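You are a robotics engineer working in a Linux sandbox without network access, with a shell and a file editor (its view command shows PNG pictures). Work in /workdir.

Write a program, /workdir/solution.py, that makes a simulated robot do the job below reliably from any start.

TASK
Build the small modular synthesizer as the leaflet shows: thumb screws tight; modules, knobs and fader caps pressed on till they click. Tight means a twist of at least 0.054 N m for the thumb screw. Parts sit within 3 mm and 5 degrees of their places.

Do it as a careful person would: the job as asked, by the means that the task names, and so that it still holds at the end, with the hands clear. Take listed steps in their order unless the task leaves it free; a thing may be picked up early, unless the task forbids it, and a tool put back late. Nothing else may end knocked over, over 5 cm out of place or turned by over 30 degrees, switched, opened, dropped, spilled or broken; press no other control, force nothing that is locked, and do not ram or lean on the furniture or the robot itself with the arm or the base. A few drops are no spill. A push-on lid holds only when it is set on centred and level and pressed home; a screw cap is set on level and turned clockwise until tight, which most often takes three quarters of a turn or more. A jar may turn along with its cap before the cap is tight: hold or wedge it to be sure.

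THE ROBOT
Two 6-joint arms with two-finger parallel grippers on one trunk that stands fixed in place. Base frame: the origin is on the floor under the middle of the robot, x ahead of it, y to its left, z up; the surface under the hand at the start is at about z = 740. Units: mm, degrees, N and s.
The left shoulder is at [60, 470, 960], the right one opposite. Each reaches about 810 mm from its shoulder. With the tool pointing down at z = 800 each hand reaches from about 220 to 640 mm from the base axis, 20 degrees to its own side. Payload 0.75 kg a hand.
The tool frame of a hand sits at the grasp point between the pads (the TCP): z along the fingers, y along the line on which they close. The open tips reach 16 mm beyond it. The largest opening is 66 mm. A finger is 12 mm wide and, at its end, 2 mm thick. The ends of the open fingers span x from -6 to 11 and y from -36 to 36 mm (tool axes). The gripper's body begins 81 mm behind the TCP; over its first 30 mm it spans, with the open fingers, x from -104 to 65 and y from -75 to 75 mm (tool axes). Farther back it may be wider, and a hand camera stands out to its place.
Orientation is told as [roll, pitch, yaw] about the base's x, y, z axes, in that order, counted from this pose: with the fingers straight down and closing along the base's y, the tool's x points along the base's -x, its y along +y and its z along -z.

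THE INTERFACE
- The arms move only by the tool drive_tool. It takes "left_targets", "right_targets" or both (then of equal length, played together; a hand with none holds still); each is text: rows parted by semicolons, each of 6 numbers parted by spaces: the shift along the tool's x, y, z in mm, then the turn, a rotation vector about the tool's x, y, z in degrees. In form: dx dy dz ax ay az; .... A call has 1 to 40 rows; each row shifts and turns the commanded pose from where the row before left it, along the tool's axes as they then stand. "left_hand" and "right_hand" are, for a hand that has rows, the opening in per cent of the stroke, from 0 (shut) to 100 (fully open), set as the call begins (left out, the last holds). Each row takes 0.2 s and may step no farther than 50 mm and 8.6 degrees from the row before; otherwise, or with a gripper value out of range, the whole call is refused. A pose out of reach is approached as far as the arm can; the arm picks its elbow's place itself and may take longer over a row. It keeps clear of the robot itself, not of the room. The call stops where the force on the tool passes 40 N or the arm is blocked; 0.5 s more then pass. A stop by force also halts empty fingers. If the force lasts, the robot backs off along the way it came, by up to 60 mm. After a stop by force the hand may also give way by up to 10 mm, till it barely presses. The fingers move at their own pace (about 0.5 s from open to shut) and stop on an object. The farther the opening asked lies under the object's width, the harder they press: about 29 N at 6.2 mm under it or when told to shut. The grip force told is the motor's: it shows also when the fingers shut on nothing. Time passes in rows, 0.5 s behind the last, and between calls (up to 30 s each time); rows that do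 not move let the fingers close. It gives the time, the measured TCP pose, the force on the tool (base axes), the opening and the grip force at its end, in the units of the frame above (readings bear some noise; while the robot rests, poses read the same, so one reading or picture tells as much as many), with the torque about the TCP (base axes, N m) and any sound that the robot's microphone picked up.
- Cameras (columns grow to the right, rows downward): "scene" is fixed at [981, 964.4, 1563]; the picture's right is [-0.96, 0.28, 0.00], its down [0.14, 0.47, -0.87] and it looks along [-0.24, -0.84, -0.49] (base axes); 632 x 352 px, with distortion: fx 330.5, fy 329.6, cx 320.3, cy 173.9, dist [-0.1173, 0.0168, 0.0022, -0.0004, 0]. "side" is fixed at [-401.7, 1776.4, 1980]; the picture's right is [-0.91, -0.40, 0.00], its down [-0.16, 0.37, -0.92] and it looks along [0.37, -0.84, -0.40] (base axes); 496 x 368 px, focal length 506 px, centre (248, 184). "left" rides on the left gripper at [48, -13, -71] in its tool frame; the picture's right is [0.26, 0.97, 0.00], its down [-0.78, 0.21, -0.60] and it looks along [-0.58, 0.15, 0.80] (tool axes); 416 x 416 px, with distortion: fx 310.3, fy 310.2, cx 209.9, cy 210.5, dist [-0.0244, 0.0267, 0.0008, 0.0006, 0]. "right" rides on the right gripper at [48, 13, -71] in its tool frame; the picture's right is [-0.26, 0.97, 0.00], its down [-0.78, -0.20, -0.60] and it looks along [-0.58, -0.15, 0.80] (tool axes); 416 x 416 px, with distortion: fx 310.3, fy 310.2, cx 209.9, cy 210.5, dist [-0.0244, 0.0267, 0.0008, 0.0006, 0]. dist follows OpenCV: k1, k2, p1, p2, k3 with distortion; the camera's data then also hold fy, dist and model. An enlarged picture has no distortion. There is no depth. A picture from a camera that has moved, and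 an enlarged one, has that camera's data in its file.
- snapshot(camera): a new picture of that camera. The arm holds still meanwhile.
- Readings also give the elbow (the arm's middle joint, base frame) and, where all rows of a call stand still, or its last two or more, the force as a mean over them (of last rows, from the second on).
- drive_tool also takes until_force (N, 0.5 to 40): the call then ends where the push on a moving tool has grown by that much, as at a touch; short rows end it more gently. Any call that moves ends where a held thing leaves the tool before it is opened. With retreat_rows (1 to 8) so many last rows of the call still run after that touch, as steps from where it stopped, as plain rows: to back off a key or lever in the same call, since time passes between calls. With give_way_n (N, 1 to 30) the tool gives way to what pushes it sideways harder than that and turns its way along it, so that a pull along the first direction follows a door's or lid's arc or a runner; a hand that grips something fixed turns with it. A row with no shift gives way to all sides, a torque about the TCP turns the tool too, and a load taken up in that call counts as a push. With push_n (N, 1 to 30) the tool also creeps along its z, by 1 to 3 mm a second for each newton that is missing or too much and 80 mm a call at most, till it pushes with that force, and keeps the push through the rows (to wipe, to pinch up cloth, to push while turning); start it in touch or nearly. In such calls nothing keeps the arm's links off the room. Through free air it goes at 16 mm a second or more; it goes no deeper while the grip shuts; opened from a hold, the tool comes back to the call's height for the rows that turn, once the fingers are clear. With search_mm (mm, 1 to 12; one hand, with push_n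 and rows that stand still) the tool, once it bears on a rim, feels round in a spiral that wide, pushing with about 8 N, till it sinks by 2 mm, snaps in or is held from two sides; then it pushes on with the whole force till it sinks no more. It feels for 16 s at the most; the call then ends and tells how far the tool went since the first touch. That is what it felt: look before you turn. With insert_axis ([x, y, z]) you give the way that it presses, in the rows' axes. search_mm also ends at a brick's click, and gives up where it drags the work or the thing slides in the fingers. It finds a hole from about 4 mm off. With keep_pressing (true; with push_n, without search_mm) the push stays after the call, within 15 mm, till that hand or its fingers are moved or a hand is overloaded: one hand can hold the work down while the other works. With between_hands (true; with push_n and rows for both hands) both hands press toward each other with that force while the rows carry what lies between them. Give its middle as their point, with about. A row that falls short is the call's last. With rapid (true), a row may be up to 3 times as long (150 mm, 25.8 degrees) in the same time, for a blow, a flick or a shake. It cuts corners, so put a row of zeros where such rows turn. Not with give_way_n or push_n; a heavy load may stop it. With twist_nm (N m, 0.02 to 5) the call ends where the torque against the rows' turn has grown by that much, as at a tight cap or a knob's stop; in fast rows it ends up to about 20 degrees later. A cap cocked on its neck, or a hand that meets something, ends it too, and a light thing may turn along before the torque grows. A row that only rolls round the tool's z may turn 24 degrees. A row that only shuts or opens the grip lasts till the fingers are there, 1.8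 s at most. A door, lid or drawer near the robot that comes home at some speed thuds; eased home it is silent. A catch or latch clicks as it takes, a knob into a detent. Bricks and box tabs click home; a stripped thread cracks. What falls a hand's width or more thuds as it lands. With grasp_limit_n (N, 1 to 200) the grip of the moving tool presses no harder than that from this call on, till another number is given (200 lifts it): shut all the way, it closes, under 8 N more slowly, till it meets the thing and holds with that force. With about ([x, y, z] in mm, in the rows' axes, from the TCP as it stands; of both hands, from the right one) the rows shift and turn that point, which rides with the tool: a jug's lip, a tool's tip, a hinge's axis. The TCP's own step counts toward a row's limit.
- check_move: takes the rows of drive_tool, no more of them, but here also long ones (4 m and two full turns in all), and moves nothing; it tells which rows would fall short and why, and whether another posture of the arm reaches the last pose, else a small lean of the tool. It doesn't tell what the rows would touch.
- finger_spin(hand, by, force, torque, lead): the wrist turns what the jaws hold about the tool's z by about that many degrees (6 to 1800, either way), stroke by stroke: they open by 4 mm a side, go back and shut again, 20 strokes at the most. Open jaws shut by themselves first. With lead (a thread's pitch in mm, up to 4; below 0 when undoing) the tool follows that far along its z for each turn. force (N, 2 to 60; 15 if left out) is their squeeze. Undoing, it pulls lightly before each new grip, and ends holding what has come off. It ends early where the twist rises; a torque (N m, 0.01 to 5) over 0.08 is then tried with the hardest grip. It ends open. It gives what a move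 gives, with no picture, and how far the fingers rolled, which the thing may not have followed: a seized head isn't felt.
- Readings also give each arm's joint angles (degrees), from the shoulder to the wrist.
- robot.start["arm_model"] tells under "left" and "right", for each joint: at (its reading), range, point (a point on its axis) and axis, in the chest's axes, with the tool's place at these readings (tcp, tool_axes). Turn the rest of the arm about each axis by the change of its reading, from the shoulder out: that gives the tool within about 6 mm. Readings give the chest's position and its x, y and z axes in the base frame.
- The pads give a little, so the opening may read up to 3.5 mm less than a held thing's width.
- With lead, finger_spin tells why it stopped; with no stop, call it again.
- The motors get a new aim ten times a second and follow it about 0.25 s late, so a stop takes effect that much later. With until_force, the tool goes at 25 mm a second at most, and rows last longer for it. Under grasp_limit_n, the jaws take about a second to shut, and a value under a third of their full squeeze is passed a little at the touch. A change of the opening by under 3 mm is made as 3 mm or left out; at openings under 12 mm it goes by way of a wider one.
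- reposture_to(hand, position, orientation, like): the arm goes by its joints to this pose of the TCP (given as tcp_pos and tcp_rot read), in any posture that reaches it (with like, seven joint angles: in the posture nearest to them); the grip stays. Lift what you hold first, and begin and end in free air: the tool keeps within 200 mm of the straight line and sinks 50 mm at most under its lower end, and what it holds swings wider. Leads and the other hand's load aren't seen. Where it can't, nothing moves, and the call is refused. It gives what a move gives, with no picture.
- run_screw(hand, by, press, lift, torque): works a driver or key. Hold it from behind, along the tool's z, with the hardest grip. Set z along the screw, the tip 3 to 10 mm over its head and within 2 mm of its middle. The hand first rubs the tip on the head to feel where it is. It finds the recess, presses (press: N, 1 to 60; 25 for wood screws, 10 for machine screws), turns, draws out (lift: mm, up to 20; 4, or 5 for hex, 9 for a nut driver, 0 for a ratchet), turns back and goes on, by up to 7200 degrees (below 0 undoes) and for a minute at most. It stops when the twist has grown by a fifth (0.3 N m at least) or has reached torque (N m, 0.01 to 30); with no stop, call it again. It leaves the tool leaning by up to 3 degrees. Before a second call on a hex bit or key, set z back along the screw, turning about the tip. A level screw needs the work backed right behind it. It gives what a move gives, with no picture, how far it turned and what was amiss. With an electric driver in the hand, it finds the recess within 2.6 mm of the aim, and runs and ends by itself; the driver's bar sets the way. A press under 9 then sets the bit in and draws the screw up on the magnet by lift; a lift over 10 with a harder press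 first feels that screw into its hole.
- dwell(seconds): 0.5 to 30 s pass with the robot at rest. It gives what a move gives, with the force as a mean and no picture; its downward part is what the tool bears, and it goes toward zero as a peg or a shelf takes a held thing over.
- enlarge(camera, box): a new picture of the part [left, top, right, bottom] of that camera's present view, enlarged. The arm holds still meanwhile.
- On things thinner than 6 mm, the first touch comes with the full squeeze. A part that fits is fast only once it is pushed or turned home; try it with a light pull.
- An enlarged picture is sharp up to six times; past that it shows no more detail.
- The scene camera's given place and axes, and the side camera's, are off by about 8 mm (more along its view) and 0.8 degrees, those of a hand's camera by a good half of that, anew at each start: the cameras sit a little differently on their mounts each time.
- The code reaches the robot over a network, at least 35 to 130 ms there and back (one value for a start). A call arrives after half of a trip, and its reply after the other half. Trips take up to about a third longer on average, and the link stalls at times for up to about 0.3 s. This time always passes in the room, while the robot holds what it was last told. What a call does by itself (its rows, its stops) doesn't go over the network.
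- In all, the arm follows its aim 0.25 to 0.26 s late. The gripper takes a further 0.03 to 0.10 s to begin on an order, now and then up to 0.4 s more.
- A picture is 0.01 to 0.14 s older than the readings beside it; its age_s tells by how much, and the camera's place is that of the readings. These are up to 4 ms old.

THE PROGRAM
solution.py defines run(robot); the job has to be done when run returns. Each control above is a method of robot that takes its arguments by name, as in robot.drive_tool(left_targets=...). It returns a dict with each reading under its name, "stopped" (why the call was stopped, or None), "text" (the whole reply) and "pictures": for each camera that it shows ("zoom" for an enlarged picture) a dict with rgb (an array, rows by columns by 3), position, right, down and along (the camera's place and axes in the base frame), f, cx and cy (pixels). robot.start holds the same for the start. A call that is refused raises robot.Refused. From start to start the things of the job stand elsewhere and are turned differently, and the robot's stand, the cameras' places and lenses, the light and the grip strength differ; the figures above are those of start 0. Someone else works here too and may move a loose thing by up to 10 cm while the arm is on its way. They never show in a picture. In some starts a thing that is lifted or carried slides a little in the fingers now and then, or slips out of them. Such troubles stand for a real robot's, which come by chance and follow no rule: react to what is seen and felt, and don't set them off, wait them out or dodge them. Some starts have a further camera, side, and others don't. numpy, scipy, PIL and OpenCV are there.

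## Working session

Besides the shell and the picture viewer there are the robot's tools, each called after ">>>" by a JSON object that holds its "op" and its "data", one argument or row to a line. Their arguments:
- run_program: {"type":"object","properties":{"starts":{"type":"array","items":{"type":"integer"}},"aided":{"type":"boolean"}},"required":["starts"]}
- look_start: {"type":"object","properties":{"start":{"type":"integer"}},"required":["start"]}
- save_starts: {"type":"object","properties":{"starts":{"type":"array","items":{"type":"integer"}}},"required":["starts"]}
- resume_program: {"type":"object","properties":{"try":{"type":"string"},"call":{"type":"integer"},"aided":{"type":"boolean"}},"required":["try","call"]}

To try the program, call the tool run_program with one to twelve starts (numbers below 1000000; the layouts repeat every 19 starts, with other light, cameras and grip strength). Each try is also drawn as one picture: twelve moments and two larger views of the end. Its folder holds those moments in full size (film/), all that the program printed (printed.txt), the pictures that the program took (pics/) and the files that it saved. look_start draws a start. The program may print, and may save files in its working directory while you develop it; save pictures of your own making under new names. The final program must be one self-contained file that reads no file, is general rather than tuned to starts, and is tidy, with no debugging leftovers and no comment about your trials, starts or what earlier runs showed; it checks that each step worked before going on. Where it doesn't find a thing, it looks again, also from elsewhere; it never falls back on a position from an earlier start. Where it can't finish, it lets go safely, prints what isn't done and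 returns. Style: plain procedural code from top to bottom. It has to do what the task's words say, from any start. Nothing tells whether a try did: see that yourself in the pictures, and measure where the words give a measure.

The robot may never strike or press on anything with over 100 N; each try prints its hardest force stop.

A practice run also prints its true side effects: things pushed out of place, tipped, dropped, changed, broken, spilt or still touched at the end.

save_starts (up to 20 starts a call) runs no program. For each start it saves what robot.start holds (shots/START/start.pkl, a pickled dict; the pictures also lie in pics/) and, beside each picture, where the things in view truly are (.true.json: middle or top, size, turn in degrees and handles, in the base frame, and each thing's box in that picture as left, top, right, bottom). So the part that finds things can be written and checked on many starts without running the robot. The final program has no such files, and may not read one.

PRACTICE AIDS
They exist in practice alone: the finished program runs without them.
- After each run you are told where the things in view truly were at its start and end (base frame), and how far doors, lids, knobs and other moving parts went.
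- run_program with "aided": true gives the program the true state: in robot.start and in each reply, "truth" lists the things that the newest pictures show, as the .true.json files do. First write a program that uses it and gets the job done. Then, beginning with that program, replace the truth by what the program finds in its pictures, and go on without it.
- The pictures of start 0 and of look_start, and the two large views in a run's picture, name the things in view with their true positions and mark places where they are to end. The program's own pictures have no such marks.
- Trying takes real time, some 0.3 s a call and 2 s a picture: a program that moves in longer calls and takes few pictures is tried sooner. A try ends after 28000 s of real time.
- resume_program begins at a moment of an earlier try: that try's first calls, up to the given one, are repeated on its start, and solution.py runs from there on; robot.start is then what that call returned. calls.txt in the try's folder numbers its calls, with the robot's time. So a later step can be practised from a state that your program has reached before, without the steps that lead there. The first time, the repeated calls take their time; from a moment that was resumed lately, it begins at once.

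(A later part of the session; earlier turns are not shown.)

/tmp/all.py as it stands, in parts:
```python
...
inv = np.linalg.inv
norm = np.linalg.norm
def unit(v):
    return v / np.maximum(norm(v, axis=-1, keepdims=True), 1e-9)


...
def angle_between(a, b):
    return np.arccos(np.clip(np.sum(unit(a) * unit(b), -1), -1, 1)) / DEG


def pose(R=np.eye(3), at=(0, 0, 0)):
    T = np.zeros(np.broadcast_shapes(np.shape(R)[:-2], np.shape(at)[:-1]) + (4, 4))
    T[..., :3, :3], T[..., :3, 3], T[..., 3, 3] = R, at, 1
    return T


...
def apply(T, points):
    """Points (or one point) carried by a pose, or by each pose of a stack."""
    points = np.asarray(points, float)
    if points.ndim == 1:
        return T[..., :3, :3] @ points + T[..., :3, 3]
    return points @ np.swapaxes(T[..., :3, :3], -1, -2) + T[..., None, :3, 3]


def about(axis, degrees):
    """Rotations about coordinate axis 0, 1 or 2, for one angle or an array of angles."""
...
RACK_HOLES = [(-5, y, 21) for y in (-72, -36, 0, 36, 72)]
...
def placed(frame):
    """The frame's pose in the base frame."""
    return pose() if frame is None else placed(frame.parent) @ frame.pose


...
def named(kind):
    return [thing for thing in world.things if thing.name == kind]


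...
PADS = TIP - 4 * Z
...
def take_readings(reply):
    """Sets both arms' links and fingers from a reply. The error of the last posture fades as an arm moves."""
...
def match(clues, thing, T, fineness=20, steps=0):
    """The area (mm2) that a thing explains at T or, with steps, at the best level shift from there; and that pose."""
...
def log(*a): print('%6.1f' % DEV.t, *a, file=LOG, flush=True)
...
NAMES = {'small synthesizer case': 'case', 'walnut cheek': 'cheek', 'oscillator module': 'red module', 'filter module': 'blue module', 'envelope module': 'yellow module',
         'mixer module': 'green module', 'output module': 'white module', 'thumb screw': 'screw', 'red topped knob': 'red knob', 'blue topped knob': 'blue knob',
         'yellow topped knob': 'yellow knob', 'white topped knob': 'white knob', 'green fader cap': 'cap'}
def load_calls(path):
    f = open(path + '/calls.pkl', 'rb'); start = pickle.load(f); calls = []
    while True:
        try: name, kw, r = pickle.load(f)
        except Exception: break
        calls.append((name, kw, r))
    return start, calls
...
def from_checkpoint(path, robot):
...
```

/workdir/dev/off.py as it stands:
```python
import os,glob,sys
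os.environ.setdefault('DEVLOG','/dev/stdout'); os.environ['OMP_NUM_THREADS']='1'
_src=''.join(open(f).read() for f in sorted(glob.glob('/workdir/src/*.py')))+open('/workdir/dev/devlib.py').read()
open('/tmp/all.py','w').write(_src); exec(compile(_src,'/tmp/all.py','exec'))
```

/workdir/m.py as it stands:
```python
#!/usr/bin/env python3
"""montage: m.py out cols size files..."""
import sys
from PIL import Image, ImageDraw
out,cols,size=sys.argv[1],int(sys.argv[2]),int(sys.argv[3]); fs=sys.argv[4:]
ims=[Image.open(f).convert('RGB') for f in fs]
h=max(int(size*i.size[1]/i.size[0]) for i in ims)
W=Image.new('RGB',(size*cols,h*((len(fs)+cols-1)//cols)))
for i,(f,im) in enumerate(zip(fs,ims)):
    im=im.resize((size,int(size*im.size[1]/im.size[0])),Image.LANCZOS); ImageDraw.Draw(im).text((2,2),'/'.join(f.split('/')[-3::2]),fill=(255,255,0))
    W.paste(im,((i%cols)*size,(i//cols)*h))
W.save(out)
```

```bash
cd /workdir && cat src/40* src/30*
```

```text
# ---------------------------------------------------------------- fitting the model to a picture

def view_of(arm, picture):
    """A picture without distortion, with what is needed to relate it to the model."""
    K = np.array([[picture['f'], 0, picture['cx'] - 0.5], [0, picture.get('fy', picture['f']), picture['cy'] - 0.5], [0, 0, 1]])
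    rgb = np.ascontiguousarray(picture['rgb'])
    size = rgb.shape[1::-1]
    if 'dist' in picture:
        maps = cv2.initUndistortRectifyMap(K, np.array(picture['dist'], float), None, K, size, cv2.CV_32FC1)
        rgb = cv2.remap(rgb, *maps, cv2.INTER_CUBIC, borderMode=cv2.BORDER_REPLICATE)
    return Record(frame=arm.camera, camera=placed(arm.camera), focal=np.diag(K)[:2], middle=K[:2, 2], size=np.array(size),
                  rgb=cv2.GaussianBlur(rgb.astype(np.float32), (0, 0), 0.7),
                  fingers={finger.slot.start: inv(placed(arm.camera)) @ placed(finger) for one in world.arms for finger in one.fingers})


def frozen(view):
    """The view with its camera's place taken as settled, so that it stays of use after the arm has moved."""
    return Record(**{**vars(view), 'frame': None})


def scene_of(things, view):
    """The things' solids, with the fingers where they were when the view was taken."""
    fingers = {slot: view.camera @ T for slot, T in view.fingers.items()}
    return scenery([(thing.shape, fingers.get(thing.slot.start, placed(thing))) for thing in things])


def project(view, points):
    local = (points - view.camera[:3, 3]) @ view.camera[:3, :3]
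    return local[..., :2] / np.maximum(local[..., 2:], 1e-3) * view.focal + view.middle


def rays_of(view, pixels):
    return unit((pixels - view.middle) / view.focal @ view.camera[:3, :2].T + view.camera[:3, 2])


def in_picture(view, pixels, border=3):
    return np.all((pixels > border) & (pixels < view.size - 1 - border), -1)


def colours_at(image, pixels):
    """The image's values at a two-dimensional array of pixels."""
    return cv2.remap(image, pixels.astype(np.float32), None, cv2.INTER_LINEAR, borderMode=cv2.BORDER_REPLICATE)


def shaded(paint, facing):
    light = np.where(paint == PAINTS.index('finger'), 0.8, 0.58 + 0.42 * np.clip(facing[:, 2], -0.3, 1))
    return PAINT_RGB[paint] * light[:, None]


def grid(xs, ys):
    return np.stack(np.meshgrid(xs, ys), -1)


def rendered(view, scene, pixels):
    """The distance, solid and normal that a scene has at each pixel."""
    rays = rays_of(view, pixels.reshape(-1, 2))
    parts = [cast(scene, view.camera[:3, 3], rays[k:k + 4000]) for k in range(0, len(rays), 4000)]
    return [np.concatenate(part).reshape(pixels.shape[:-1] + part[0].shape[1:]) for part in zip(*parts)]


def likeness(view):
    """For each paint and pixel, from 0 to 1, how well the paint explains the colour under the picture's light."""
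    scene, seen = scene_of(known_things(), view), np.log(view.rgb + 12)
    pixels = grid(np.arange(4, view.size[0], 8), np.arange(4, view.size[1], 8))
    _, first, facing = rendered(view, scene, pixels)
    paint = scene['paint'][first]
    lit = (first >= 0) & (facing[..., 2] > 0.8) & (PAINT_RGB[paint].max(-1) > 85)
    tints, tint = (colours_at(seen, pixels) - np.log(PAINT_RGB[paint] + 12))[lit], np.zeros(3)
    for width in (0.2, 0.15, 0.1, 0.07, 0.07):
        gaps = tints - tint
        weights = np.exp(-np.sum((gaps - 0.7 * gaps.mean(1, keepdims=True)) ** 2, 1) / (2 * width ** 2))
        tint += weights @ gaps / (weights.sum() + 0.01)
    view.tint = tint  # dev
    maps, grain = [], 0.035 + 2 / np.exp(seen.mean(-1))
    for name, rgb in PAINT.items():
        expected = np.minimum(np.log(np.add(rgb, 12)) + tint, np.log(267))
        gaps = seen - expected.astype(np.float32)
        light = gaps.mean(-1)
        hue = expected - expected.mean() - tint + tint.mean()
        along = (gaps - light[..., None]) @ unit(hue)
        across = np.sum((gaps - light[..., None]) ** 2, -1) - along ** 2
        low, high = SHADES.get(name, (-0.6, 0.2))
        misfit = across / grain ** 2 + (along / (grain + 0.25 * norm(hue))) ** 2 + ((light - np.clip(light, low, high)) / 0.15) ** 2
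        maps.append(1 / (1 + misfit / 2))
    return np.array(maps, np.float32)


def looked_up(maps, paint, pixels, outside=0.0):
    """The mean of the paints' maps over a set of pixels, for each set in a stack."""
    column, row = np.moveaxis(np.rint(pixels).astype(int), -1, 0)
    inside = (column >= 0) & (column < maps.shape[2]) & (row >= 0) & (row < maps.shape[1])
    return np.mean(np.where(inside, maps[paint, row * inside, column * inside], outside), -1)


def picture_shift(view):
    """The turn and shift that lay the model's picture on the real one, as a function of pixels."""
    things, maps = known_things(), likeness(view)
    scene, pixels = scene_of(things, view), grid(np.arange(0, view.size[0], 7), np.arange(0, view.size[1], 7))
    _, first, _ = rendered(view, scene, pixels)
    fingers = cv2.resize(np.uint8(scene['paint'][first] == PAINTS.index('finger')), tuple(view.size)) > 0
    maps[:, fingers] = 0.6
    scene = scene_of(known_things([view.frame.parent]), view)
    paint = scene['paint'][np.maximum(rendered(view, scene, pixels)[1], 0)]
    telling = cv2.dilate(np.uint8(paint != PAINTS.index('table')), np.ones((7, 7))) > 0
    best = np.zeros(3)

    def moved(points, moves):
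        return (points - view.middle) @ about(2, moves[..., 2] / 5)[..., :2, :2] + view.middle + moves[..., None, :2]

    for stride in (9, 3, 1) if telling.any() else ():
        moves = best + stride * np.array(list(itertools.product(range(-6, 7), range(-6, 7), range(-4, 5))))
        best = moves[np.argmax(looked_up(maps, paint[telling], moved(pixels[telling], moves), 0.6) - 1e-4 * norm(moves, axis=1))]
    return lambda points: moved(points, best) - points


def visible_edges(view, things, fitted):
    """The marks of the fitted things that should show in the view, with the colours on their two sides."""
    scene, eye, rows = scene_of(things, view), view.camera[:3, 3], []
    for owner, thing in enumerate(things):
        T, marks = placed(thing), thing.shape['marks'][:None if thing in fitted else 0]
        rows.append(np.c_[apply(T, marks[:, :3]), marks[:, 3:6] @ T[:3, :3].T, marks[:, 6:], np.full(len(marks), owner)])
    rows = np.concatenate(rows)
    across = np.cross(rows[:, 3:6], unit(rows[:, :3] - eye))
    rows[:, :3] += unit(across) * rows[:, 6:7]
    rows = rows[(norm(across, axis=1) > 0.2) & in_picture(view, project(view, rows[:, :3]))]
    point, direction, solid, owner = rows[:, :3], rows[:, 3:6], rows[:, 7].astype(int), rows[:, 9].astype(int)
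    across, pixel = unit(np.cross(direction, point - eye)), project(view, point)
    depth, first, facing = cast(scene, eye, unit(np.r_[point - 0.1 * across, point + 0.1 * across] - eye))
    colours = shaded(scene['paint'][first], facing).reshape(2, -1, 3)
    first, depth = first.reshape(2, -1), depth.reshape(2, -1)
    own = (scene['owner'][first] == owner) & (scene['index'][first] == solid)
    shows = (own.any(0) & (first.min(0) >= 0) & (depth.min(0) > norm(point - eye, axis=1) - 1.5)
             & (norm(np.log(colours[1] / colours[0]), axis=1) > 0.3))
    normal = unit(project(view, point + 0.1 * direction) - pixel)[:, ::-1] * [-1, 1]
    scale = 10 * np.sum((project(view, point + 0.1 * across) - pixel) * normal, 1)
    edges = dict(point=point, across=across, pixel=pixel, normal=normal * np.sign(scale)[:, None], scale=abs(scale),
                 behind=colours[0], beyond=colours[1], owner=owner, solid=solid, blur=rows[:, 8])
    return Record(**{name: values[shows] for name, values in edges.items()})


def find_edges(view, edges, reach):
    """For each mark, the offsets and strengths of up to three like edges within its reach, in pixels."""
    steps = np.arange(-int(reach.max()) - 2, int(reach.max()) + 3)
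    pixels = edges.pixel[:, None] + steps[:, None] * edges.normal[:, None]
    along = edges.normal[:, None, ::-1] * [-1.5, 1.5]
    profile = sum(colours_at(view.rgb, pixels + k * along) for k in (-1, 0, 1)) / 3
    change = np.log(edges.beyond / edges.behind)
    change = unit(change - 0.75 * change.mean(1, keepdims=True)) / unit(edges.behind + edges.beyond)
    slope = np.einsum('nsc,nc->ns', profile[:, 2:] - profile[:, :-2], change) / 2
    light = cv2.blur(norm(profile, axis=2), (9, 1), borderType=cv2.BORDER_REPLICATE)[:, 2:-2] + 25
    before, here, after = slope[:, :-2], slope[:, 1:-1], slope[:, 2:]
    strength = np.where((here > before) & (here >= after) & (abs(steps[2:-2]) <= reach[:, None]), here / light, 0)
    strength[strength < np.maximum(0.03, 0.35 * strength.max(1, keepdims=True))] = 0
    offset = steps[2:-2] + 0.5 * (before - after) / np.minimum(before - 2 * here + after, -1e-6) * (strength > 0)
    best = np.argsort(-strength, 1)[:, :3]
    return np.take_along_axis(offset, best, 1), np.take_along_axis(strength, best, 1)


def fit(view, fitted, widest=40, shift=None, things=None):
    """Updates all unknowns from the edges of the fitted things, and notes how many of each one's were found."""
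    saved, things = belief(), things or known_things()
    values, vectors = np.linalg.eigh(world.doubt)
    root = vectors[:, values > 1e-7] * np.sqrt(values[values > 1e-7])
    guess, edges = np.zeros(root.shape[1]), None
    for thing in fitted:
        thing.support = None
    for share in (3, 3, 3, 1.3, 0.5, 0) if shift else (3, 1.3, 0.5, 0):
        view.camera = placed(view.frame) if view.frame else view.camera
        edges = visible_edges(view, things, fitted)
        if len(edges.owner) < 6:
            return restore(saved)
        motion = np.c_[edges.across, np.cross(edges.point, edges.across)] * edges.scale[:, None]
        effect, camera = np.zeros((len(motion), len(guess))), twists(view.frame)
        for owner in np.unique(edges.owner):
            effect[edges.owner == owner] = motion[edges.owner == owner] @ ((twists(things[owner]) - camera) @ root)
        if shift:
            offset = np.sum(shift(edges.pixel) * edges.normal, 1)
            guess, shift = np.linalg.solve(100 * np.eye(len(guess)) + effect.T @ effect, effect.T @ offset), None
            restore(saved, root @ guess)
            continue
        noise = np.hypot(0.4, edges.blur * edges.scale)
        reach = np.clip(np.minimum(share * norm(effect, axis=1), share * widest / 3), 1.5 + 3 * noise, None)
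        offset, strength = find_edges(view, edges, reach)
        offset += (effect @ guess)[:, None]
        _, solid, marks = np.unique(1000 * edges.owner + edges.solid, return_inverse=True, return_counts=True)
        for narrowing in 0.6 * 0.65 ** np.arange(7):
            width = np.hypot(2 * noise, narrowing * reach)
            misses = offset - (effect @ guess)[:, None]
            best = np.arange(len(width)), np.argmax(np.sqrt(strength) / (1 + (misses / width[:, None]) ** 2) ** 2, 1)
            weight = (strength[best] > 0) * (2 / width / (1 + (misses[best] / width) ** 2)) ** 2 / (1 + marks[solid] / 20)
            information = np.eye(len(guess)) + (effect.T * weight) @ effect
            guess = np.linalg.solve(information, effect.T @ (weight * offset[best]))
        restore(saved, root @ guess)
    world.doubt = root @ np.linalg.solve(information, root.T)
    view.camera = placed(view.frame) if view.frame else view.camera
    found = (strength[best] > 0) & (abs(misses[best]) < 0.3 + 2 * noise)
    plainness = np.minimum(norm(np.log(edges.beyond / edges.behind), axis=1), 1)
    for owner in np.unique(edges.owner):
        things[owner].marks = plainness[edges.owner == owner].sum()
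        if things[owner].marks > 10:
            things[owner].support = np.average(found, weights=plainness * (edges.owner == owner))
    view.edges, view.found = edges, found  # dev
    return None


def landmarks():
    return [thing for thing in known_things() if thing.family != 'finger']


def poorly_seen(things, limit=0.5):
    return [thing for thing in things if thing.support is not None and thing.support < limit]


def observe(view):
    """Fits all known things. One that doesn't match may have been nudged; if not, it is left out and noted as missed."""
    saved, things = belief(), landmarks()
    fit(view, things)
    doubted, missing = poorly_seen(things), []
    for _ in range(2 if doubted else 0):
        restore(saved)
        for thing in doubted:
            if thing not in missing:
                loosen(thing, (2, 0.3, 2, 1, 6, 1) if is_held(thing) else np.minimum(leeway(thing, 3), (3, 3, 0.3, 0.5, 0.5, 3)))
        fit(view, [thing for thing in things if thing not in missing])
        missing = poorly_seen(doubted, 0.6)
        if not missing:
            break
    for thing in things:
        if thing.support is not None:
            thing.missed = thing.support < 0.38


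def refit(view, thing):
    """Tries whether a thing fits far better some mm away on its ground, or slid or swung between the fingers that hold it."""
    saved, T, marks, held = belief(), thing.pose, thing.marks, is_held(thing)
    doubt = (1.5, 0.3, 1.5, 1, 6, 1) if held else leeway(thing, 1.5) * [1, 1, 0.2, 0.2, 0.2, 1]
    starts = [shifted(T, a * X + b * (Z if held else Y)) for a, b in itertools.product(range(-10, 11, 5), repeat=2)]
    starts += [pose(about(1, swing), PADS) @ shifted(T, -PADS) for swing in (-50, -35, -20, 20, 35, 50) if held]
    fits = [(max(thing.support + 0.2, 0.6), False, saved)]
    for start in starts:
        restore(saved)
        put(thing, placed(thing.parent) @ start, doubt, thing.parent)
        fit(view, [thing])
        fits.append(((thing.support or 0) * min(thing.marks / (0.8 * marks), 1) - norm((thing.pose - T)[:3, 3]) / 200, True, belief()))
    _, better, best = max(fits, key=lambda one: one[0])
    restore(best)
    thing.missed &= not better
    log('REFIT', thing.name, better, round(_, 2), step_between(T, thing.pose))  # dev


# ---------------------------------------------------------------- what is known, and how well
# Each thing and each link of an arm is a frame: a pose in its parent's axes with six unknowns.
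# world.doubt is the covariance of all these unknowns.

world = Record(robot=None, frames=[], things=[], arms=[], doubt=None, clicked=False)


def new_frame(name, parent, T, doubt, **more):
    count = 6 * len(world.frames)
    frame = Record(name=name, slot=slice(count, count + 6), parent=parent, pose=T, offsets=None, **more)
    world.frames.append(frame)
    world.doubt = np.pad(world.doubt, (0, 6))
    loosen(frame, doubt)
    return frame


def new_thing(kind):
    thing = new_frame(kind, None, pose(), 0, family=kind.split()[-1], shape=SHAPES[kind], known=False,
                      support=None, missed=False, seat=None, turns=0)
    world.things.append(thing)
    return thing


def loosen(frame, doubt):
    """Adds to the doubt of a frame's shift and turn. A held thing turns about the fingers' pads."""
    spread = np.eye(6)
    if any(frame is arm.holds for arm in world.arms):
        spread[:3, 3:] = np.cross(np.eye(3), frame.pose[:3, 3] - PADS).T * DEG
    world.doubt[frame.slot, frame.slot] += spread * np.square(doubt) @ spread.T


def placed(frame):
    """The frame's pose in the base frame."""
    return pose() if frame is None else placed(frame.parent) @ frame.pose


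def put(thing, T, doubt, parent=None):
    """Takes the thing to be at T (base frame) and to move with parent from now on."""
    thing.parent, thing.pose, thing.known = parent, inv(placed(parent)) @ T, True
    world.doubt[thing.slot] = world.doubt[:, thing.slot] = 0
    loosen(thing, doubt)


def rides_on(frame, carrier):
    return frame is not None and (frame is carrier or rides_on(frame.parent, carrier))


def is_held(thing):
    return any(thing.parent is arm.tool for arm in world.arms)


def named(kind):
    return [thing for thing in world.things if thing.name == kind]


def known_things(but=()):
    return [thing for thing in world.things if thing.known and not any(rides_on(thing, other) for other in but)]


def twists(frame):
    """How the frame moves with each unknown: the shift at the base's origin and the turn in radians."""
    out = np.zeros((6, len(world.doubt)))
    while frame is not None:
        above = placed(frame.parent)
        R = above[:3, :3]
        if frame.offsets is None:
            out[:, frame.slot] = np.block([[R, np.cross(apply(above, frame.pose[:3, 3]), R.T).T * DEG], [0 * R, R * DEG]])
        else:
            _, points, axes = linkage(frame.angles + frame.offsets)
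            out[:, frame.slot] = np.c_[np.cross(apply(above, points), axes @ R.T), axes @ R.T].T * DEG
        frame = frame.parent
    return out


def belief():
    return [(frame.parent, frame.pose, frame.offsets) for frame in world.frames], world.doubt.copy()


def restore(saved, step=None):
    """Goes back to a saved belief, and from there by a step in all unknowns."""
    world.doubt = saved[1].copy()
    for frame, state in zip(world.frames, saved[0]):
        frame.parent, frame.pose, frame.offsets = state
        if step is not None and frame.offsets is None:
            frame.pose = nudged(frame.pose, step[frame.slot])
        elif step is not None:
            frame.offsets = frame.offsets + step[frame.slot]
            frame.pose = linkage(frame.angles + frame.offsets)[0]


# ---------------------------------------------------------------- the arms' linkage

UPPER_ARM, FOREARM, HAND = np.array([59.55, 0, 300]), 300.0, 199.7
FLANGE = np.array([[0, 0, 1.0], [0, 1, 0], [-1, 0, 0]])
POINTING_DOWN = np.diag([-1.0, 1, -1])


def linkage(q):
    """The tool's pose seen from the shoulder, and a point and the direction of each joint's axis."""
    q = np.moveaxis(np.asarray(q, float), -1, 0)
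    waist = about(2, q[0])
    elbow = waist @ about(1, q[1]) @ UPPER_ARM
    forearm = waist @ about(1, q[1] + q[2] - 90) @ about(0, q[3])
    wrist = elbow + FOREARM * forearm[..., 0]
    hand = forearm @ about(1, q[4]) @ about(0, q[5])
    return (pose(hand @ FLANGE, wrist + HAND * hand[..., 0]),
            np.array([0 * elbow, 0 * elbow, elbow, wrist, wrist, wrist]),
            np.array([waist[..., 2], waist[..., 1], waist[..., 1], forearm[..., 0], forearm[..., 1], hand[..., 0]]))


def jacobian(q, point=(0, 0, 0)):
    """The shift of a point of the tool and the tool's turn for one degree of each joint."""
    T, points, axes = linkage(q)
    return np.c_[np.cross(axes, apply(T, point) - points) * DEG, axes].T


def joint_angles(T):
    """The inverse of linkage; the elbow's angle is nan where T is out of reach."""
    wrist = T[..., :3, 3] - HAND * T[..., :3, 2]
    far, upper, crank = norm(wrist, axis=-1), norm(UPPER_ARM), heading(UPPER_ARM[::-2])
    at_shoulder, at_elbow = (np.arccos(np.clip(c, -1, 1)) / DEG for c in (
        (upper ** 2 + far ** 2 - FOREARM ** 2) / (2 * upper * far), (far ** 2 - upper ** 2 - FOREARM ** 2) / (2 * upper * FOREARM)))
    q = [heading(wrist), angle_between(wrist, Z) - at_shoulder - crank, at_elbow + crank]
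    M = np.swapaxes(about(2, q[0]) @ about(1, q[1] + q[2] - 90), -1, -2) @ T[..., :3, :3] @ FLANGE.T
    return np.stack([q[0], q[1], np.where(at_elbow > 0, q[2], np.nan), np.arctan2(M[..., 1, 0], -M[..., 2, 0]) / DEG,
                     np.arccos(np.clip(M[..., 0, 0], -1, 1)) / DEG, np.arctan2(M[..., 0, 1], M[..., 0, 2]) / DEG], -1)


def angles_for(arm, T):
    """What the joints read when the tool truly is at T."""
    return joint_angles(inv(arm.base.pose) @ T) - arm.links.offsets


def tool_at(arm, q):
    return arm.base.pose @ linkage(q + arm.links.offsets)[0]
```

```bash
cd /workdir && R=runs/031_start; dev/lg 031_start84 'view' 30 | awk '$1>1250 && $1<1300' | tr '\n' ' '; dev/lg 031_start92 'view' 30 | awk '$1>1730 && $1<1800'| tr '\n' ' '; python3 m.py /tmp/a.png 3 500 ${R}93/v191.jpg ${R}93/v192.jpg ${R}93/v194.jpg ${R}93/v198.jpg ${R}93/v202.jpg ${R}93/v203.jpg
```

```text
1253.3 view 235 watch -1_finge 1259.5 view 236 watch -1_finge 1264.4 view 237 watch -1_finge 1275.2 view 238 watch -1_finge 1286.1 view 239 watch -1_finge 1295.8 view 240 watch -1_finge 1733.5 view 295 watch 1_finger 1739.9 view 296 watch 1_finger 1748.2 view 297 watch 1_finger 1763.9 view 298 watch 1_finger 1779.6 view 299 watch 1_finger 1793.5 view 300 watch 1_finger 
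```

View /tmp/a.png

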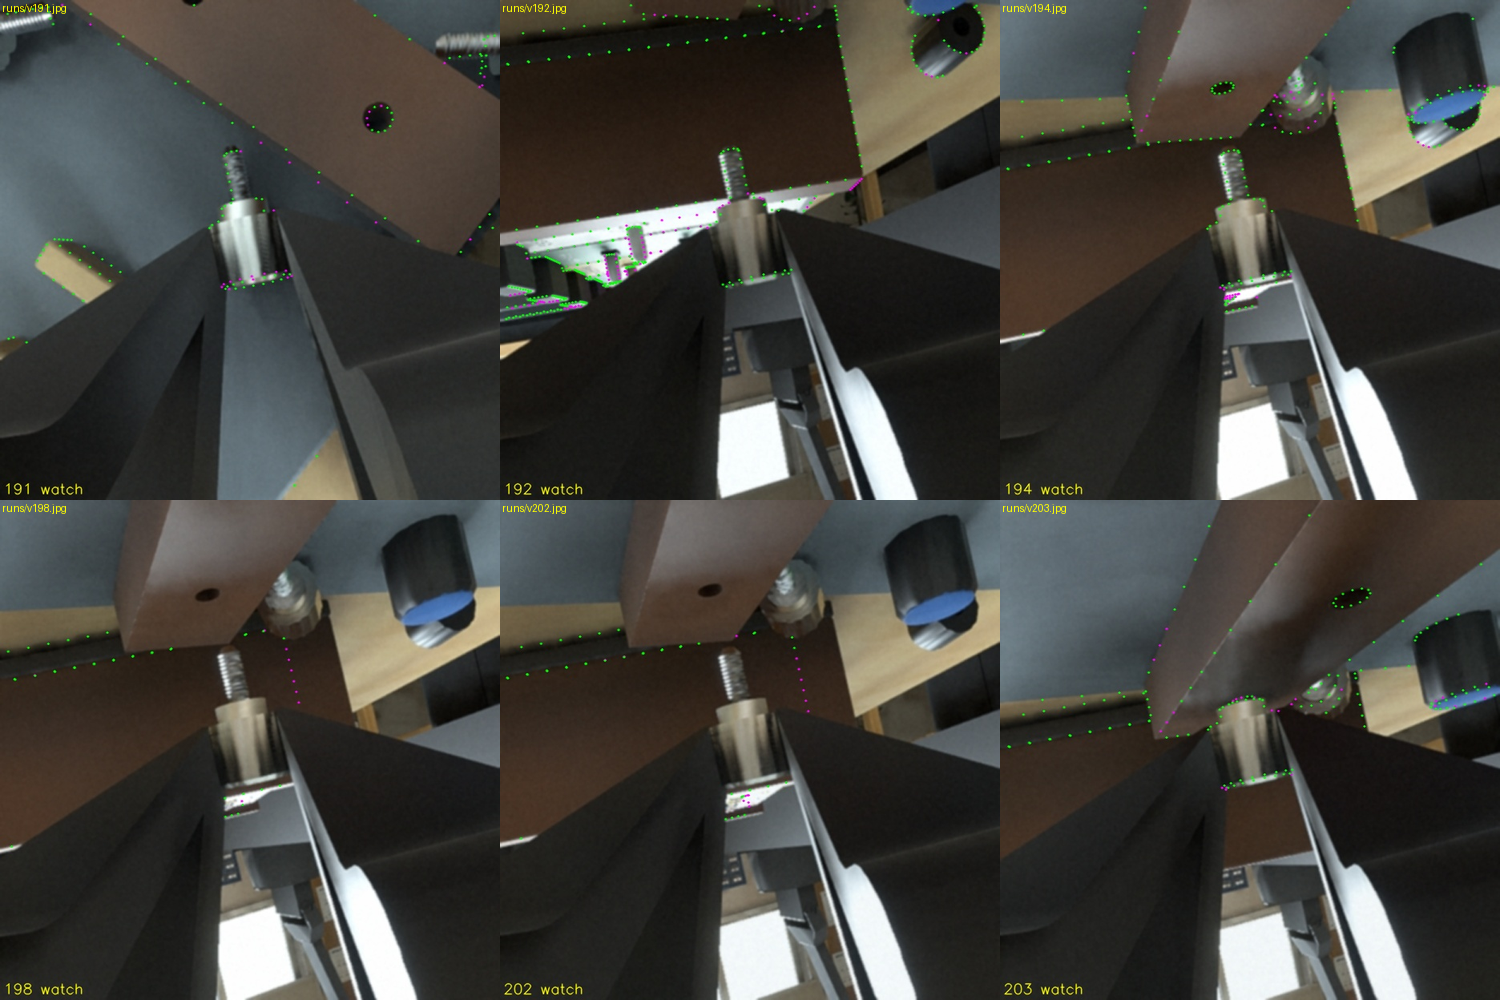

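```bash
cd /workdir && cat > dev/rack.py <<'E'
"""rack.py RUN...: for each rack insertion, estimated against true offset of the screw's middle (aided runs)"""
import sys,re
exec(open('/workdir/dev/off.py').read())
for run in sys.argv[1:]:
    start,calls=load_calls('/workdir/runs/'+run); from_checkpoint('/workdir/runs/%s/cp_survey.pkl'%run,None)
    P={}; ax=None
    for l in open('/workdir/runs/%s/log.txt'%run,errors='ignore'):
        m=re.search(r' screw \[(.*?)\] .* in tool \[.*?\] \[(.*?)\]',l)
        if m: ax=np.array(m[2].split(),float)
        m=re.match(r'\s*([\d.]+) PECK screw \[(.*?)\] \[(.*?)\]',l)
        if m: P[m[1]]=(ax,np.array(m[3].split(),float))
    board=None; last=-99
    for name,kw,r in calls:
        if name in('snapshot','enlarge'):
            arm=getattr(world,kw['camera']); tool=placed(arm.tool); tr=r.get('truth') or []
            board=next((t for t in tr if t['name']=='knob board'),board); continue
        take_readings(r); t='%.1f'%r['time']
        if t in P:
            ax,est=P.pop(t); c=[x for x in tr if NAMES.get(x['name'])=='screw']
            lean=angle_between(placed(arm.tool)[:3,2],-Z)
            if not c or lean<25: continue
            x=min(c,key=lambda x:norm(x['centre']-tool[:3,3])); D=placed(arm.tool)@inv(tool)
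            C=pose(about(2,board['yaw']),np.add(board['centre'],-10.5*Z))
            p=apply(inv(C),apply(D,np.array(x['centre'],float)))
            o=min([p-np.multiply(h,(f,1,1))-(0,0,2) for h in RACK_HOLES for f in (1,-1)],key=norm)
            a=unit((C[:3,:3].T@placed(arm.tool)[:3,2])*[1,1,0]); B=np.array([a,np.cross(Z,a),Z])
            Bm=placed(named('board')[0]); e=B@C[:3,:3].T@Bm[:3,:3]@est[:3]; o=B@o
            if float(t)-last>30: print('\n'+run[-2:],t,'lean %.0f'%lean,'cam','up' if ax[0]>0 else 'low',end=' '); n=0
            n+=1; last=float(t)
            if n<=2 or e[2]<5: print('|%d'%n,'true',o[:2].round(1),'err',(o-e).round(1),'tilt',x['tilt'],'IN'*int(e[2]<5),end=' ')
E
python3 dev/rack.py $(ls runs | grep -E '^(028|031)') 2>&1 | sed 's/  */ /g;s/\[ /[/g' | cut -c1-200
```

```text
39 971.3 lean 31 cam low |1 true [369.5 212.5] err [369.9 211.8 25.5] tilt 2 IN 
39 1311.0 lean 58 cam up |1 true [-63.3 22.9] err [-63.2 23.5 0.8] tilt 1 IN 
39 1417.4 lean 42 cam up |1 true [202.2 273.8] err [202.4 274.1 24.4] tilt 2 
39 1592.7 lean 55 cam low |1 true [-62.3 25.6] err [-62.7 24.2 -0.2] tilt 6 |2 true [-63.3 23.2] err [-63.3 22.7 -0.2] tilt 6 IN 
39 1832.8 lean 59 cam low |1 true [-4.4 3.1] err [-5.2 4.2 -19.9] tilt 0 IN Traceback (most recent call last):
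 File "/workdir/dev/rack.py", line 23, in <module>
 C=pose(about(2,board['yaw']),np.add(board['centre'],-10.5*Z))
 ~~~~~^^^^^^^
TypeError: 'NoneType' object is not subscriptable
```

```bash
cd /workdir && cat > /tmp/t.py <<'E'
exec(open('/workdir/dev/off.py').read())
start,calls=load_calls('/workdir/runs/031_start93')
t=0
for name,kw,r in calls:
    t=r.get('time',t)
    if name=='enlarge' and 883<t<885:
        for x in r['truth']: print({k:v for k,v in x.items() if k!='box'})
print([x for x in start['truth'] if 'board' in x['name'] or 'rack' in x['name']])
E
python3 /tmp/t.py | cut -c1-260
```

```text
{'name': 'small synthesizer case', 'centre': [347.0, -29.0, 762.0], 'size': [298.0, 140.0, 44.0], 'yaw': -74.0, 'tilt': 0, 'foot_top_z': [740.0, 784.0]}
{'name': 'walnut cheek', 'centre': [386.0, -165.0, 771.0], 'size': [16.0, 140.0, 46.0], 'yaw': 106.0, 'tilt': 0, 'foot_top_z': [748.0, 794.0]}
{'name': 'walnut cheek', 'centre': [309.0, 106.0, 771.0], 'size': [16.0, 140.0, 46.0], 'yaw': 106.0, 'tilt': 0, 'foot_top_z': [748.0, 794.0]}
{'name': 'oscillator module', 'centre': [321.0, 65.0, 783.0], 'size': [60.0, 128.0, 42.0], 'yaw': -74.0, 'tilt': 0, 'foot_top_z': [762.0, 804.0]}
{'name': 'filter module', 'centre': [335.0, 13.0, 783.0], 'size': [46.0, 128.0, 42.0], 'yaw': -74.0, 'tilt': 0, 'foot_top_z': [762.0, 804.0]}
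{'name': 'envelope module', 'centre': [349.0, -34.0, 783.0], 'size': [50.0, 128.0, 42.0], 'yaw': -74.0, 'tilt': 0, 'foot_top_z': [762.0, 804.0]}
{'name': 'mixer module', 'centre': [362.0, -81.0, 783.0], 'size': [46.0, 128.0, 42.0], 'yaw': -74.0, 'tilt': 0, 'foot_top_z': [762.0, 804.0]}
{'name': 'output module', 'centre': [375.0, -128.0, 783.0], 'size': [50.0, 128.0, 42.0], 'yaw': -73.0, 'tilt': 0, 'foot_top_z': [762.0, 804.0]}
{'name': 'thumb screw', 'centre': [352.0, -222.0, 755.0], 'size': [14.0, 14.0, 24.0], 'yaw': 35.0, 'tilt': 90, 'foot_top_z': [746.0, 765.0]}
{'name': 'thumb screw', 'centre': [376.0, -234.0, 784.0], 'size': [14.0, 14.0, 24.0], 'yaw': -82.0, 'tilt': 6, 'foot_top_z': [772.0, 797.0]}
{'name': 'red topped knob', 'centre': [315.0, -318.0, 757.0], 'size': [18.0, 18.0, 16.0], 'yaw': -8.0, 'tilt': 0, 'foot_top_z': [749.0, 765.0]}
{'name': 'blue topped knob', 'centre': [261.0, -273.0, 757.0], 'size': [18.0, 18.0, 16.0], 'yaw': -117.0, 'tilt': 0, 'foot_top_z': [749.0, 765.0]}
{'name': 'blue topped knob', 'centre': [319.0, -230.0, 757.0], 'size': [18.0, 18.0, 16.0], 'yaw': -90.0, 'tilt': 0, 'foot_top_z': [749.0, 765.0]}
{'name': 'yellow topped knob', 'centre': [318.0, -380.0, 757.0], 'size': [18.0, 18.0, 16.0], 'yaw': -90.0, 'tilt': 0, 'foot_top_z': [749.0, 765.0]}
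{'name': 'white topped knob', 'centre': [275.0, -186.0, 748.0], 'size': [18.0, 18.0, 16.0], 'yaw': -174.0, 'tilt': 90, 'foot_top_z': [737.0, 760.0]}
{'name': 'green fader cap', 'centre': [429.0, -421.0, 748.0], 'size': [12.0, 18.0, 16.0], 'yaw': -95.0, 'tilt': 180, 'foot_top_z': [740.0, 756.0]}
[]
```

```bash
cd /workdir && cat > dev/rack.py <<'E'
"""rack.py RUN...: for each rack insertion, estimated against true offset of the screw's middle (aided runs)"""
import sys,re
exec(open('/workdir/dev/off.py').read())
for run in sys.argv[1:]:
    start,calls=load_calls('/workdir/runs/'+run); from_checkpoint('/workdir/runs/%s/cp_survey.pkl'%run,None)
    P={}; ax=None
    for l in open('/workdir/runs/%s/log.txt'%run,errors='ignore'):
        m=re.search(r' screw \[(.*?)\] .* in tool \[.*?\] \[(.*?)\]',l)
        if m: ax=np.array(m[2].split(),float)
        m=re.match(r'\s*([\d.]+) PECK screw \[(.*?)\] \[(.*?)\]',l)
        if m: P[m[1]]=(ax,np.array(m[3].split(),float))
    H=np.array([x['centre'] for n,k,r in calls for x in r.get('truth') or [] if x['name']=='thumb screw' and x['tilt']<4 and abs(x['centre'][2]-763)<1.5]+[[0,0,0]])
    last=-99
    for name,kw,r in calls:
        if name in('snapshot','enlarge'):
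            arm=getattr(world,kw['camera']); tool=placed(arm.tool); tr=r.get('truth') or []; continue
        take_readings(r); t='%.1f'%r['time']
        if t in P:
            ax,est=P.pop(t); c=[x for x in tr if NAMES.get(x['name'])=='screw']
            lean=angle_between(placed(arm.tool)[:3,2],-Z)
            if not c or lean<44: continue
            x=min(c,key=lambda x:norm(x['centre']-apply(tool,PADS))); D=placed(arm.tool)@inv(tool)
            p=apply(D,np.array(x['centre'],float)); near=H[norm((H-p)[:,:2],axis=1)<9]
            o=p-near.mean(0) if len(near) else np.full(3,np.nan)
            a=unit(placed(arm.tool)[:3,2]*[1,1,0]); B=np.array([a,np.cross(Z,a),Z])
            Bm=placed(named('board')[0]); e=B@Bm[:3,:3]@est[:3]; o=B@o
            if float(t)-last>30: print('\n'+run[-2:],t,'L%.0f'%lean,'up ' if ax[0]>0 else 'low',end=' '); n=0
            n+=1; last=float(t)
            if n in(1,3,11) or e[2]<5: print('|%d'%n,'true',o[:2].round(1),'err',(o-e)[:2].round(1),'t',x['tilt'],'IN'*int(e[2]<5),end=' ')
E
python3 dev/rack.py $(ls runs | grep -E '^(028|031)') 2>&1 | sed 's/  */ /g;s/\[ /[/g;s/ \]/]/g' > /tmp/rack.txt; grep -c . /tmp/rack.txt; echo first-peck in: up $(grep ' up |1[^|]*IN' /tmp/rack.txt | wc -l) low $(grep ' low |1[^|]*IN' /tmp/rack.txt | wc -l); grep -v '|1 [^|]*IN' /tmp/rack.txt | cut -c1-180; for w in up low; do echo $w; grep " $w |1 [^|]*IN" /tmp/rack.txt | sed 's/.*err \(\[[^]]*\]\) t \([0-9]*\).*/\1t\2/' | tr '\n' ' '; done
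```

```text
64
first-peck in: up 20 low 24

39 1592.7 L55 low |1 true [0.8 2.3] err [0.4 1.] t 6 |2 true [0.1 0.5] err [0. -0.] t 6 IN 
41 928.7 L55 up |1 true [2.2 4.7] err [1.7 5.2] t 1 |3 true [2.2 4.7] err [2.2 4.5] t 5 
44 1563.2 L55 low |1 true [-2.7 -1.1] err [-2.1 -1.] t 6 |3 true [-1.4 -0.1] err [-1.3 -0.6] t 9 |5 true [1. 0.3] err [-0.8 -0.] t 8 IN 
46 1494.0 L52 low |1 true [1.1 -0.4] err [1.1 -0.7] t 1 |3 true [2. -1.] err [1.5 -0.9] t 1 |11 true [-0.7 0.] err [1. -1.5] t 3 IN 
48 1242.4 L55 low |1 true [-2.3 -1.9] err [-2.1 -0.8] t 3 |3 true [-1.4 -0.7] err [-1.5 -1.4] t 4 |5 true [-0.5 -0.] err [-2.1 -1.] t 4 IN 
51 949.0 L56 low |1 true [-1.3 -0.9] err [-1. -0.1] t 6 |3 true [-1. 0.1] err [-1.3 -0.8] t 4 |10 true [0.4 1.1] err [-2.6 -0.] t 2 IN 
51 1716.0 L57 low |1 true [-6.5 3.8] err [-6.2 3.9] t 3 |3 true [-7. 3.2] err [-6.9 3.5] t 4 |5 true [-5.4 3.8] err [-7.2 2.8] t 3 IN 
53 1167.2 L56 low |1 true [-1.5 -1.8] err [-1.1 -0.8] t 3 |3 true [-2.3 -0.] err [-3. -0.5] t 9 |5 true [-0.3 0.4] err [-2. -0.8] t 7 IN 
53 1606.8 L57 low |1 true [-2.6 0.6] err [-1.8 0.9] t 3 |3 true [7.9 -1.4] err [8.3 0.4] t 6 |11 true [3.8 0.2] err [8.2 -0.8] t 25 
74 1759.3 L57 low |1 true [-0.4 0.2] err [-0.4 -0.2] t 3 |3 true [-0.6 0.3] err [-0.5 0.3] t 3 IN 
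78 1165.2 L59 low |1 true [-1.5 2.8] err [-1.4 2.6] t 5 |3 true [-2. 0.8] err [-1.9 1.6] t 8 |5 true [0.6 1.9] err [-1.5 2.2] t 9 IN 
78 1394.9 L59 low |1 true [0.2 1.] err [0.6 2.2] t 2 |2 true [1.3 1.5] err [1.3 2.] t 2 IN 
83 1814.7 L52 up |1 true [nan nan] err [nan nan] t 2 |3 true [nan nan] err [nan nan] t 7 
84 1273.0 L54 low |1 true [-0.7 -3.1] err [-1.4 -2.7] t 2 |3 true [-1.7 -2.8] err [-1.3 -2.3] t 2 |11 true [-1.1 -0.8] err [-2. -3.] t 3 
85 3067.2 L54 low |1 true [-0.1 0.3] err [-0.8 0.4] t 5 |3 true [-1.2 -0.4] err [-1. -0.1] t 7 |5 true [0.5 -0.8] err [-1.4 -0.1] t 7 IN 
87 1311.9 L50 low |1 true [0.7 -0.4] err [0.6 0.3] t 1 |2 true [0.4 -1.] err [0.5 0.4] t 1 IN 
89 961.9 L58 low |1 true [-0.9 0.5] err [-0.7 -0.] t 4 |2 true [0.1 -0.6] err [-0.1 -0.2] t 4 IN 
89 1793.4 L56 low |1 true [-2.1 4.] err [-1.8 5.] t 6 |3 true [-1.5 7.1] err [-1.6 6.1] t 6 |5 true [0.2 6.5] err [-2. 6.4] t 8 IN 
92 1761.8 L47 low |1 true [nan nan] err [nan nan] t 3 |3 true [nan nan] err [nan nan] t 2 |11 true [nan nan] err [nan nan] t 2 
93 882.2 L55 low |1 true [-1.3 0.6] err [-1.9 0.2] t 6 |3 true [-2.5 -0.] err [-1.5 0.3] t 5 |10 true [0.1 -2.] err [-1.6 -0.5] t 8 IN 
up
[-0.1 0.1]t1 [0.9 0.5]t2 [0.3 1.1]t2 [-2.7 2.8]t1 [0.6 0.3]t1 [0.4 1.1]t2 [0.7 -0.6]t3 [-0.8 3.8]t2 [-0.1 0.1]t1 [-0.1 0.3]t2 [-0.5 1.1]t2 [0.7 -1.8]t3 [0.9 0.3]t1 [1.7 0.6]t2 [5. 5.]t2 [0.6 0.2]t3 [1.9 3.]t2 [-0.8 0.1]t2 [-0.3 -0.8]t1 [0.1 1.2]t2 low
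[-1.9 0.8]t0 [1.3 -0.1]t7 [0.8 0.7]t2 [-0.1 0.3]t1 [-0.6 -0.1]t4 [-1. -0.2]t3 [0.5 0.2]t2 [0.2 0.]t2 [-0.6 1.1]t2 [-1.3 2.7]t1 [-0.5 0.4]t0 [-1.1 -2.]t2 [-0.6 0.9]t1 [0.6 0.1]t0 [-0. 1.]t1 [3. 5.5]t1 [-0. 0.2]t1 [-0.1 1.2]t2 [0.1 -0.4]t1 [-1.1 -1.7]t2 [-0.9 -0.6]t2 [-0.1 -5.6]t1 [0.3 2.4]t3 [0.3 4.4]t4 
```

```bash
cd /workdir
dev/lg 031_start85 'STEP (11|12) |MISHAP|DRAG|GRIP screw|plan screw' 150 | sed 's/  */ /g' | awk '/STEP 11/{p=1} p' | grep -v STEP | head -30; echo; dev/lg 031_start78 'STEP (11|12) |MISHAP|DRAG|GRIP screw|plan screw' 130 | sed 's/  */ /g' | awk '/STEP 11/{p=1} p' | grep -v STEP| head -20
```

```text
3592.2 MISHAP no screw is found
3868.6 MISHAP no screw is found
4141.1 MISHAP no screw is found
4412.1 MISHAP no screw is found
4677.8 MISHAP no screw is found
4961.2 MISHAP no screw is found
5237.9 MISHAP no screw is found
5269.2 MISHAP stopped in row 1 (left hand): the force on the tool passed its limit at 40 N (the readings are from after the stop); the commanded pose 

1561.2 plan screw [ 465.9 -354.6 756. ] yaw 129.9 tilt 87.1 cost 14.3 checks 348 r [ 466. -355. 756.] lean 15/15 op 4 > r [520. 
1573.8 GRIP screw 0.0 14 [-2.18 -0.88 -7.09]
1573.8 MISHAP the grasp of the screw failed
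1613.2 DRAG screw [ 463.9 -355.4 755.9] yaw 130.0 tilt 88.6 [ 7.01 -19.26 0. ] [2.39 0.48 3.11] [ 9.31 3.27 10.94]
1618.2 MISHAP the screw couldn't be grasped where it lay
1651.3 DRAG screw [ 462.4 -356. 755.7] yaw 129.1 tilt 88.8 [ 7.01 -19.26 0. ] [-0.07 0.13 4.1 ] [-4.54 -1.17 13.82]
1656.1 MISHAP stopped in row 4 (right hand): the held thing left the tool; the commanded pose is now the measured one
1695.7 DRAG screw [ 463.3 -357.1 755.9] yaw 128.7 tilt 88.0 [ 7.01 -19.26 0. ] [2.63 0.85 3.5 ] [ 9.5 3.46 10.13]
1700.7 MISHAP the screw couldn't be grasped where it lay
1733.4 DRAG screw [ 458. -361.8 755.8] yaw -29.6 tilt 90.2 [ 7.01 -19.26 0. ] [-0.34 0.22 3.31] [ 3.65 1.3 13. ]
1738.3 MISHAP stopped in row 4 (right hand): the held thing left the tool; the commanded pose is now the measured one
1772.8 DRAG screw [ 457.4 -362.3 755.7] yaw -105.0 tilt 90.1 [ 7.01 -19.26 0. ] [1.07 0.71 4.37] [ 2.71 0.61 14.12]
1776.8 MISHAP stopped in row 2 (right hand): the held thing left the tool; the commanded pose is now the measured one
1808.6 DRAG screw [ 451.7 -365.5 755.8] yaw -25.8 tilt 90.2 [ 7.01 -19.26 0. ] [ 0.17 -0.15 3.52] [ 2.66 0.99 13.33]
1813.6 MISHAP stopped in row 4 (right hand): the held thing left the tool; the commanded pose is now the measured one
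```

```bash
cd /workdir && dev/lg 031_start85 'STEP (7|8|9|10|11) |MISHAP|DRAG|GRIP screw|plan screw' 120 | sed 's/  */ /g' | awk '/STEP 7/{p=1} p' | awk '$1<3600' | cut -c1-118; dev/seg 031_start78 1561 1575 'zzz' 200
```

```text
 897.2 STEP 7 screw
 897.2 plan screw [ 409.8 -200.3 769.2] yaw 4.8 tilt 4.0 cost 6.3 checks 21 r [ 410. -200. 769.] lean 4/-1 op 7 > r [4
 917.0 GRIP screw 11.8 14 [-0.03 0.58 0.32]
 937.0 plan screw [410.3 -92.6 769.5] yaw -0.0 tilt 2.6 cost 2.4 checks 2 l [410. -93. 770.] lean 22/1 op 13 > l [343.
 950.7 GRIP screw 12.5 14 [-1.07 0.51 1.49]
1086.1 STEP 8 screw
1086.1 plan screw [ 409.6 -236.3 770.2] yaw 0.3 tilt 4.4 cost 6.3 checks 22 r [ 410. -236. 770.] lean 4/-0 op 13 > r [
1101.7 GRIP screw 11.8 14 [ 0.84 -0.17 0.23]
1124.2 plan screw [408.9 -92.2 769.9] yaw 0.2 tilt 2.2 cost 2.4 checks 2 l [409. -92. 770.] lean 22/1 op 13 > l [337. 
1140.0 GRIP screw 12.5 14 [-0.46 0.35 0.46]
1282.0 STEP 9 screw
1282.0 plan screw [434.3 -91.2 756.2] yaw -146.6 tilt 89.8 cost 15.7 checks 385 r [434. -91. 756.] lean 19/-16 op 4 > 
1300.6 GRIP screw 12.5 14 [0.72 0.95 0.41]
1318.1 plan screw [ 414.8 -420. 751.5] yaw -0.2 tilt 90.0 cost 6.5 checks 5 r [ 415. -420. 751.] lean 50/1 op 13 > r 
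1330.9 GRIP screw 11.7 14 [-0.82 0.07 -0.44]
1332.8 MISHAP the screw slipped out of the fingers
1337.3 STEP 9 screw
1608.7 plan screw [ 448.4 -129.5 755.9] yaw -109.0 tilt 90.1 cost 11.8 checks 236 r [ 448. -130. 756.] lean 13/13 op 4
1628.3 GRIP screw 0.0 14 [-4.77 -3.67 -8.98]
1628.3 MISHAP the grasp of the screw failed
1633.2 STEP 9 screw
1949.5 plan screw [ 448.5 -131.3 756. ] yaw -13.1 tilt 87.7 cost 12.1 checks 237 r [ 449. -131. 756.] lean 17/15 op 4 
1965.7 GRIP screw 12.5 14 [-0.5 -0.69 -0.17]
1980.9 plan screw [ 416.1 -420.1 746.9] yaw 62.5 tilt 89.4 cost 7.2 checks 7 r [ 416. -420. 747.] lean 49/0 op 4 > r [
1994.1 GRIP screw 11.8 14 [-0.6 -0.35 -0.09]
2136.1 STEP 10 screw
2408.2 plan screw [ 445.3 -228.6 756. ] yaw 166.1 tilt 92.6 cost 9.0 checks 162 r [ 445. -229. 756.] lean 3/-0 op 7 > 
2427.1 GRIP screw 11.8 14 [ 0.24 -0.72 0.95]
2707.5 MISHAP no screw is found
2713.2 STEP 10 screw
3032.0 plan screw [ 401.6 -436.7 746.8] yaw -2.8 tilt 90.0 cost 7.5 checks 24 r [ 402. -437. 747.] lean 30/-1 op 4 > r
3045.8 GRIP screw 11.8 14 [-1.74 0.22 -3.48]
3129.4 plan screw [ 408.1 -199. 768.5] yaw 119.8 tilt 3.0 cost 2.0 checks 26 r [ 408. -199. 768.] lean 17/-1 op 7 > r
3145.9 GRIP screw 12.5 14 [-0.13 -0.48 1.27]
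3317.0 STEP 11 screw
3592.2 MISHAP no screw is found
3597.8 STEP 11 screw
1561.2 . r 5 [299.4 -39.4 833.4] lag [ 0.01 -1.29 -0.29 0.17 -0.02 0.36] F [ 2. 2. -6.] w 24.4 0.0
1561.2 CHECKPOINT s11 call 1130
1561.2 STEP 11 screw
1561.2 plan screw [ 465.9 -354.6 756. ] yaw 129.9 tilt 87.1 cost 14.3 checks 348 r [ 466. -355. 756.] lean 15/15 op 4 > r [520. -75. 747.] lean 15/15 op 4 > r [520. -75. 747.] lean 40/0 op 13 > r [ 44
1568.1 . r 12 [ 475. -345.6 794.9] lag [ 0.02 0.17 0.74 -0.94 0.11 0.9 ] F [-2. -1. 2.] w 18.6 0.0
1568.1 view 258 watch -1_finger:0.29 1_finger:0.00 -1_finger:0.00 1_finger:0.50 board:0.85 screw:0.85
1568.1 screw [ 465.1 -354.7 756. ] yaw -144.4 tilt 89.0 in tool [ 3.48 3.26 40.7 ] [-1. 0. 0.05]
1569.4 . r 3 [ 469.9 -349.5 783.3] lag [ 0.02 -0.01 0.39 -0.29 -0.46 -0.4 ] F [4. 0. 2.] w 18.6 0.1
1570.4 . r 2 [ 467.8 -352.1 773.2] lag [-0.01 -0.03 0.25 0. -0.4 -0.09] F [4. 2. 2.] w 18.6 0.1
1571.6 . r 3 [ 466.6 -353.8 761.6] lag [-0. 0.47 -0.41 0.04 0.69 0.03] F [3. 1. 4.] w 18.6 0.0
1572.6 . r 2 [ 464.5 -354.4 757. ] lag [-0.05 0.63 -0.27 -0.11 -0.41 0.1 ] F [-3. -2. 8.] w 18.6 0.3
1573.8 . r 2 [ 466.8 -354.1 761.2] lag [-0.1 1.01 0.01 0.11 -0.63 -0.03] F [-4. -1. 12.] w 0.0 26.1
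1573.8 GRIP screw 0.0 14 [-2.18 -0.88 -7.09]
1573.8 MISHAP the grasp of the screw failed
1574.5 . l 1 [321.1 449.2 958.6] lag [ 0.04 -0.01 -0.12 -0.01 0. 0.02] F [ 7. -1. 2.] w 65.5 0.1
```

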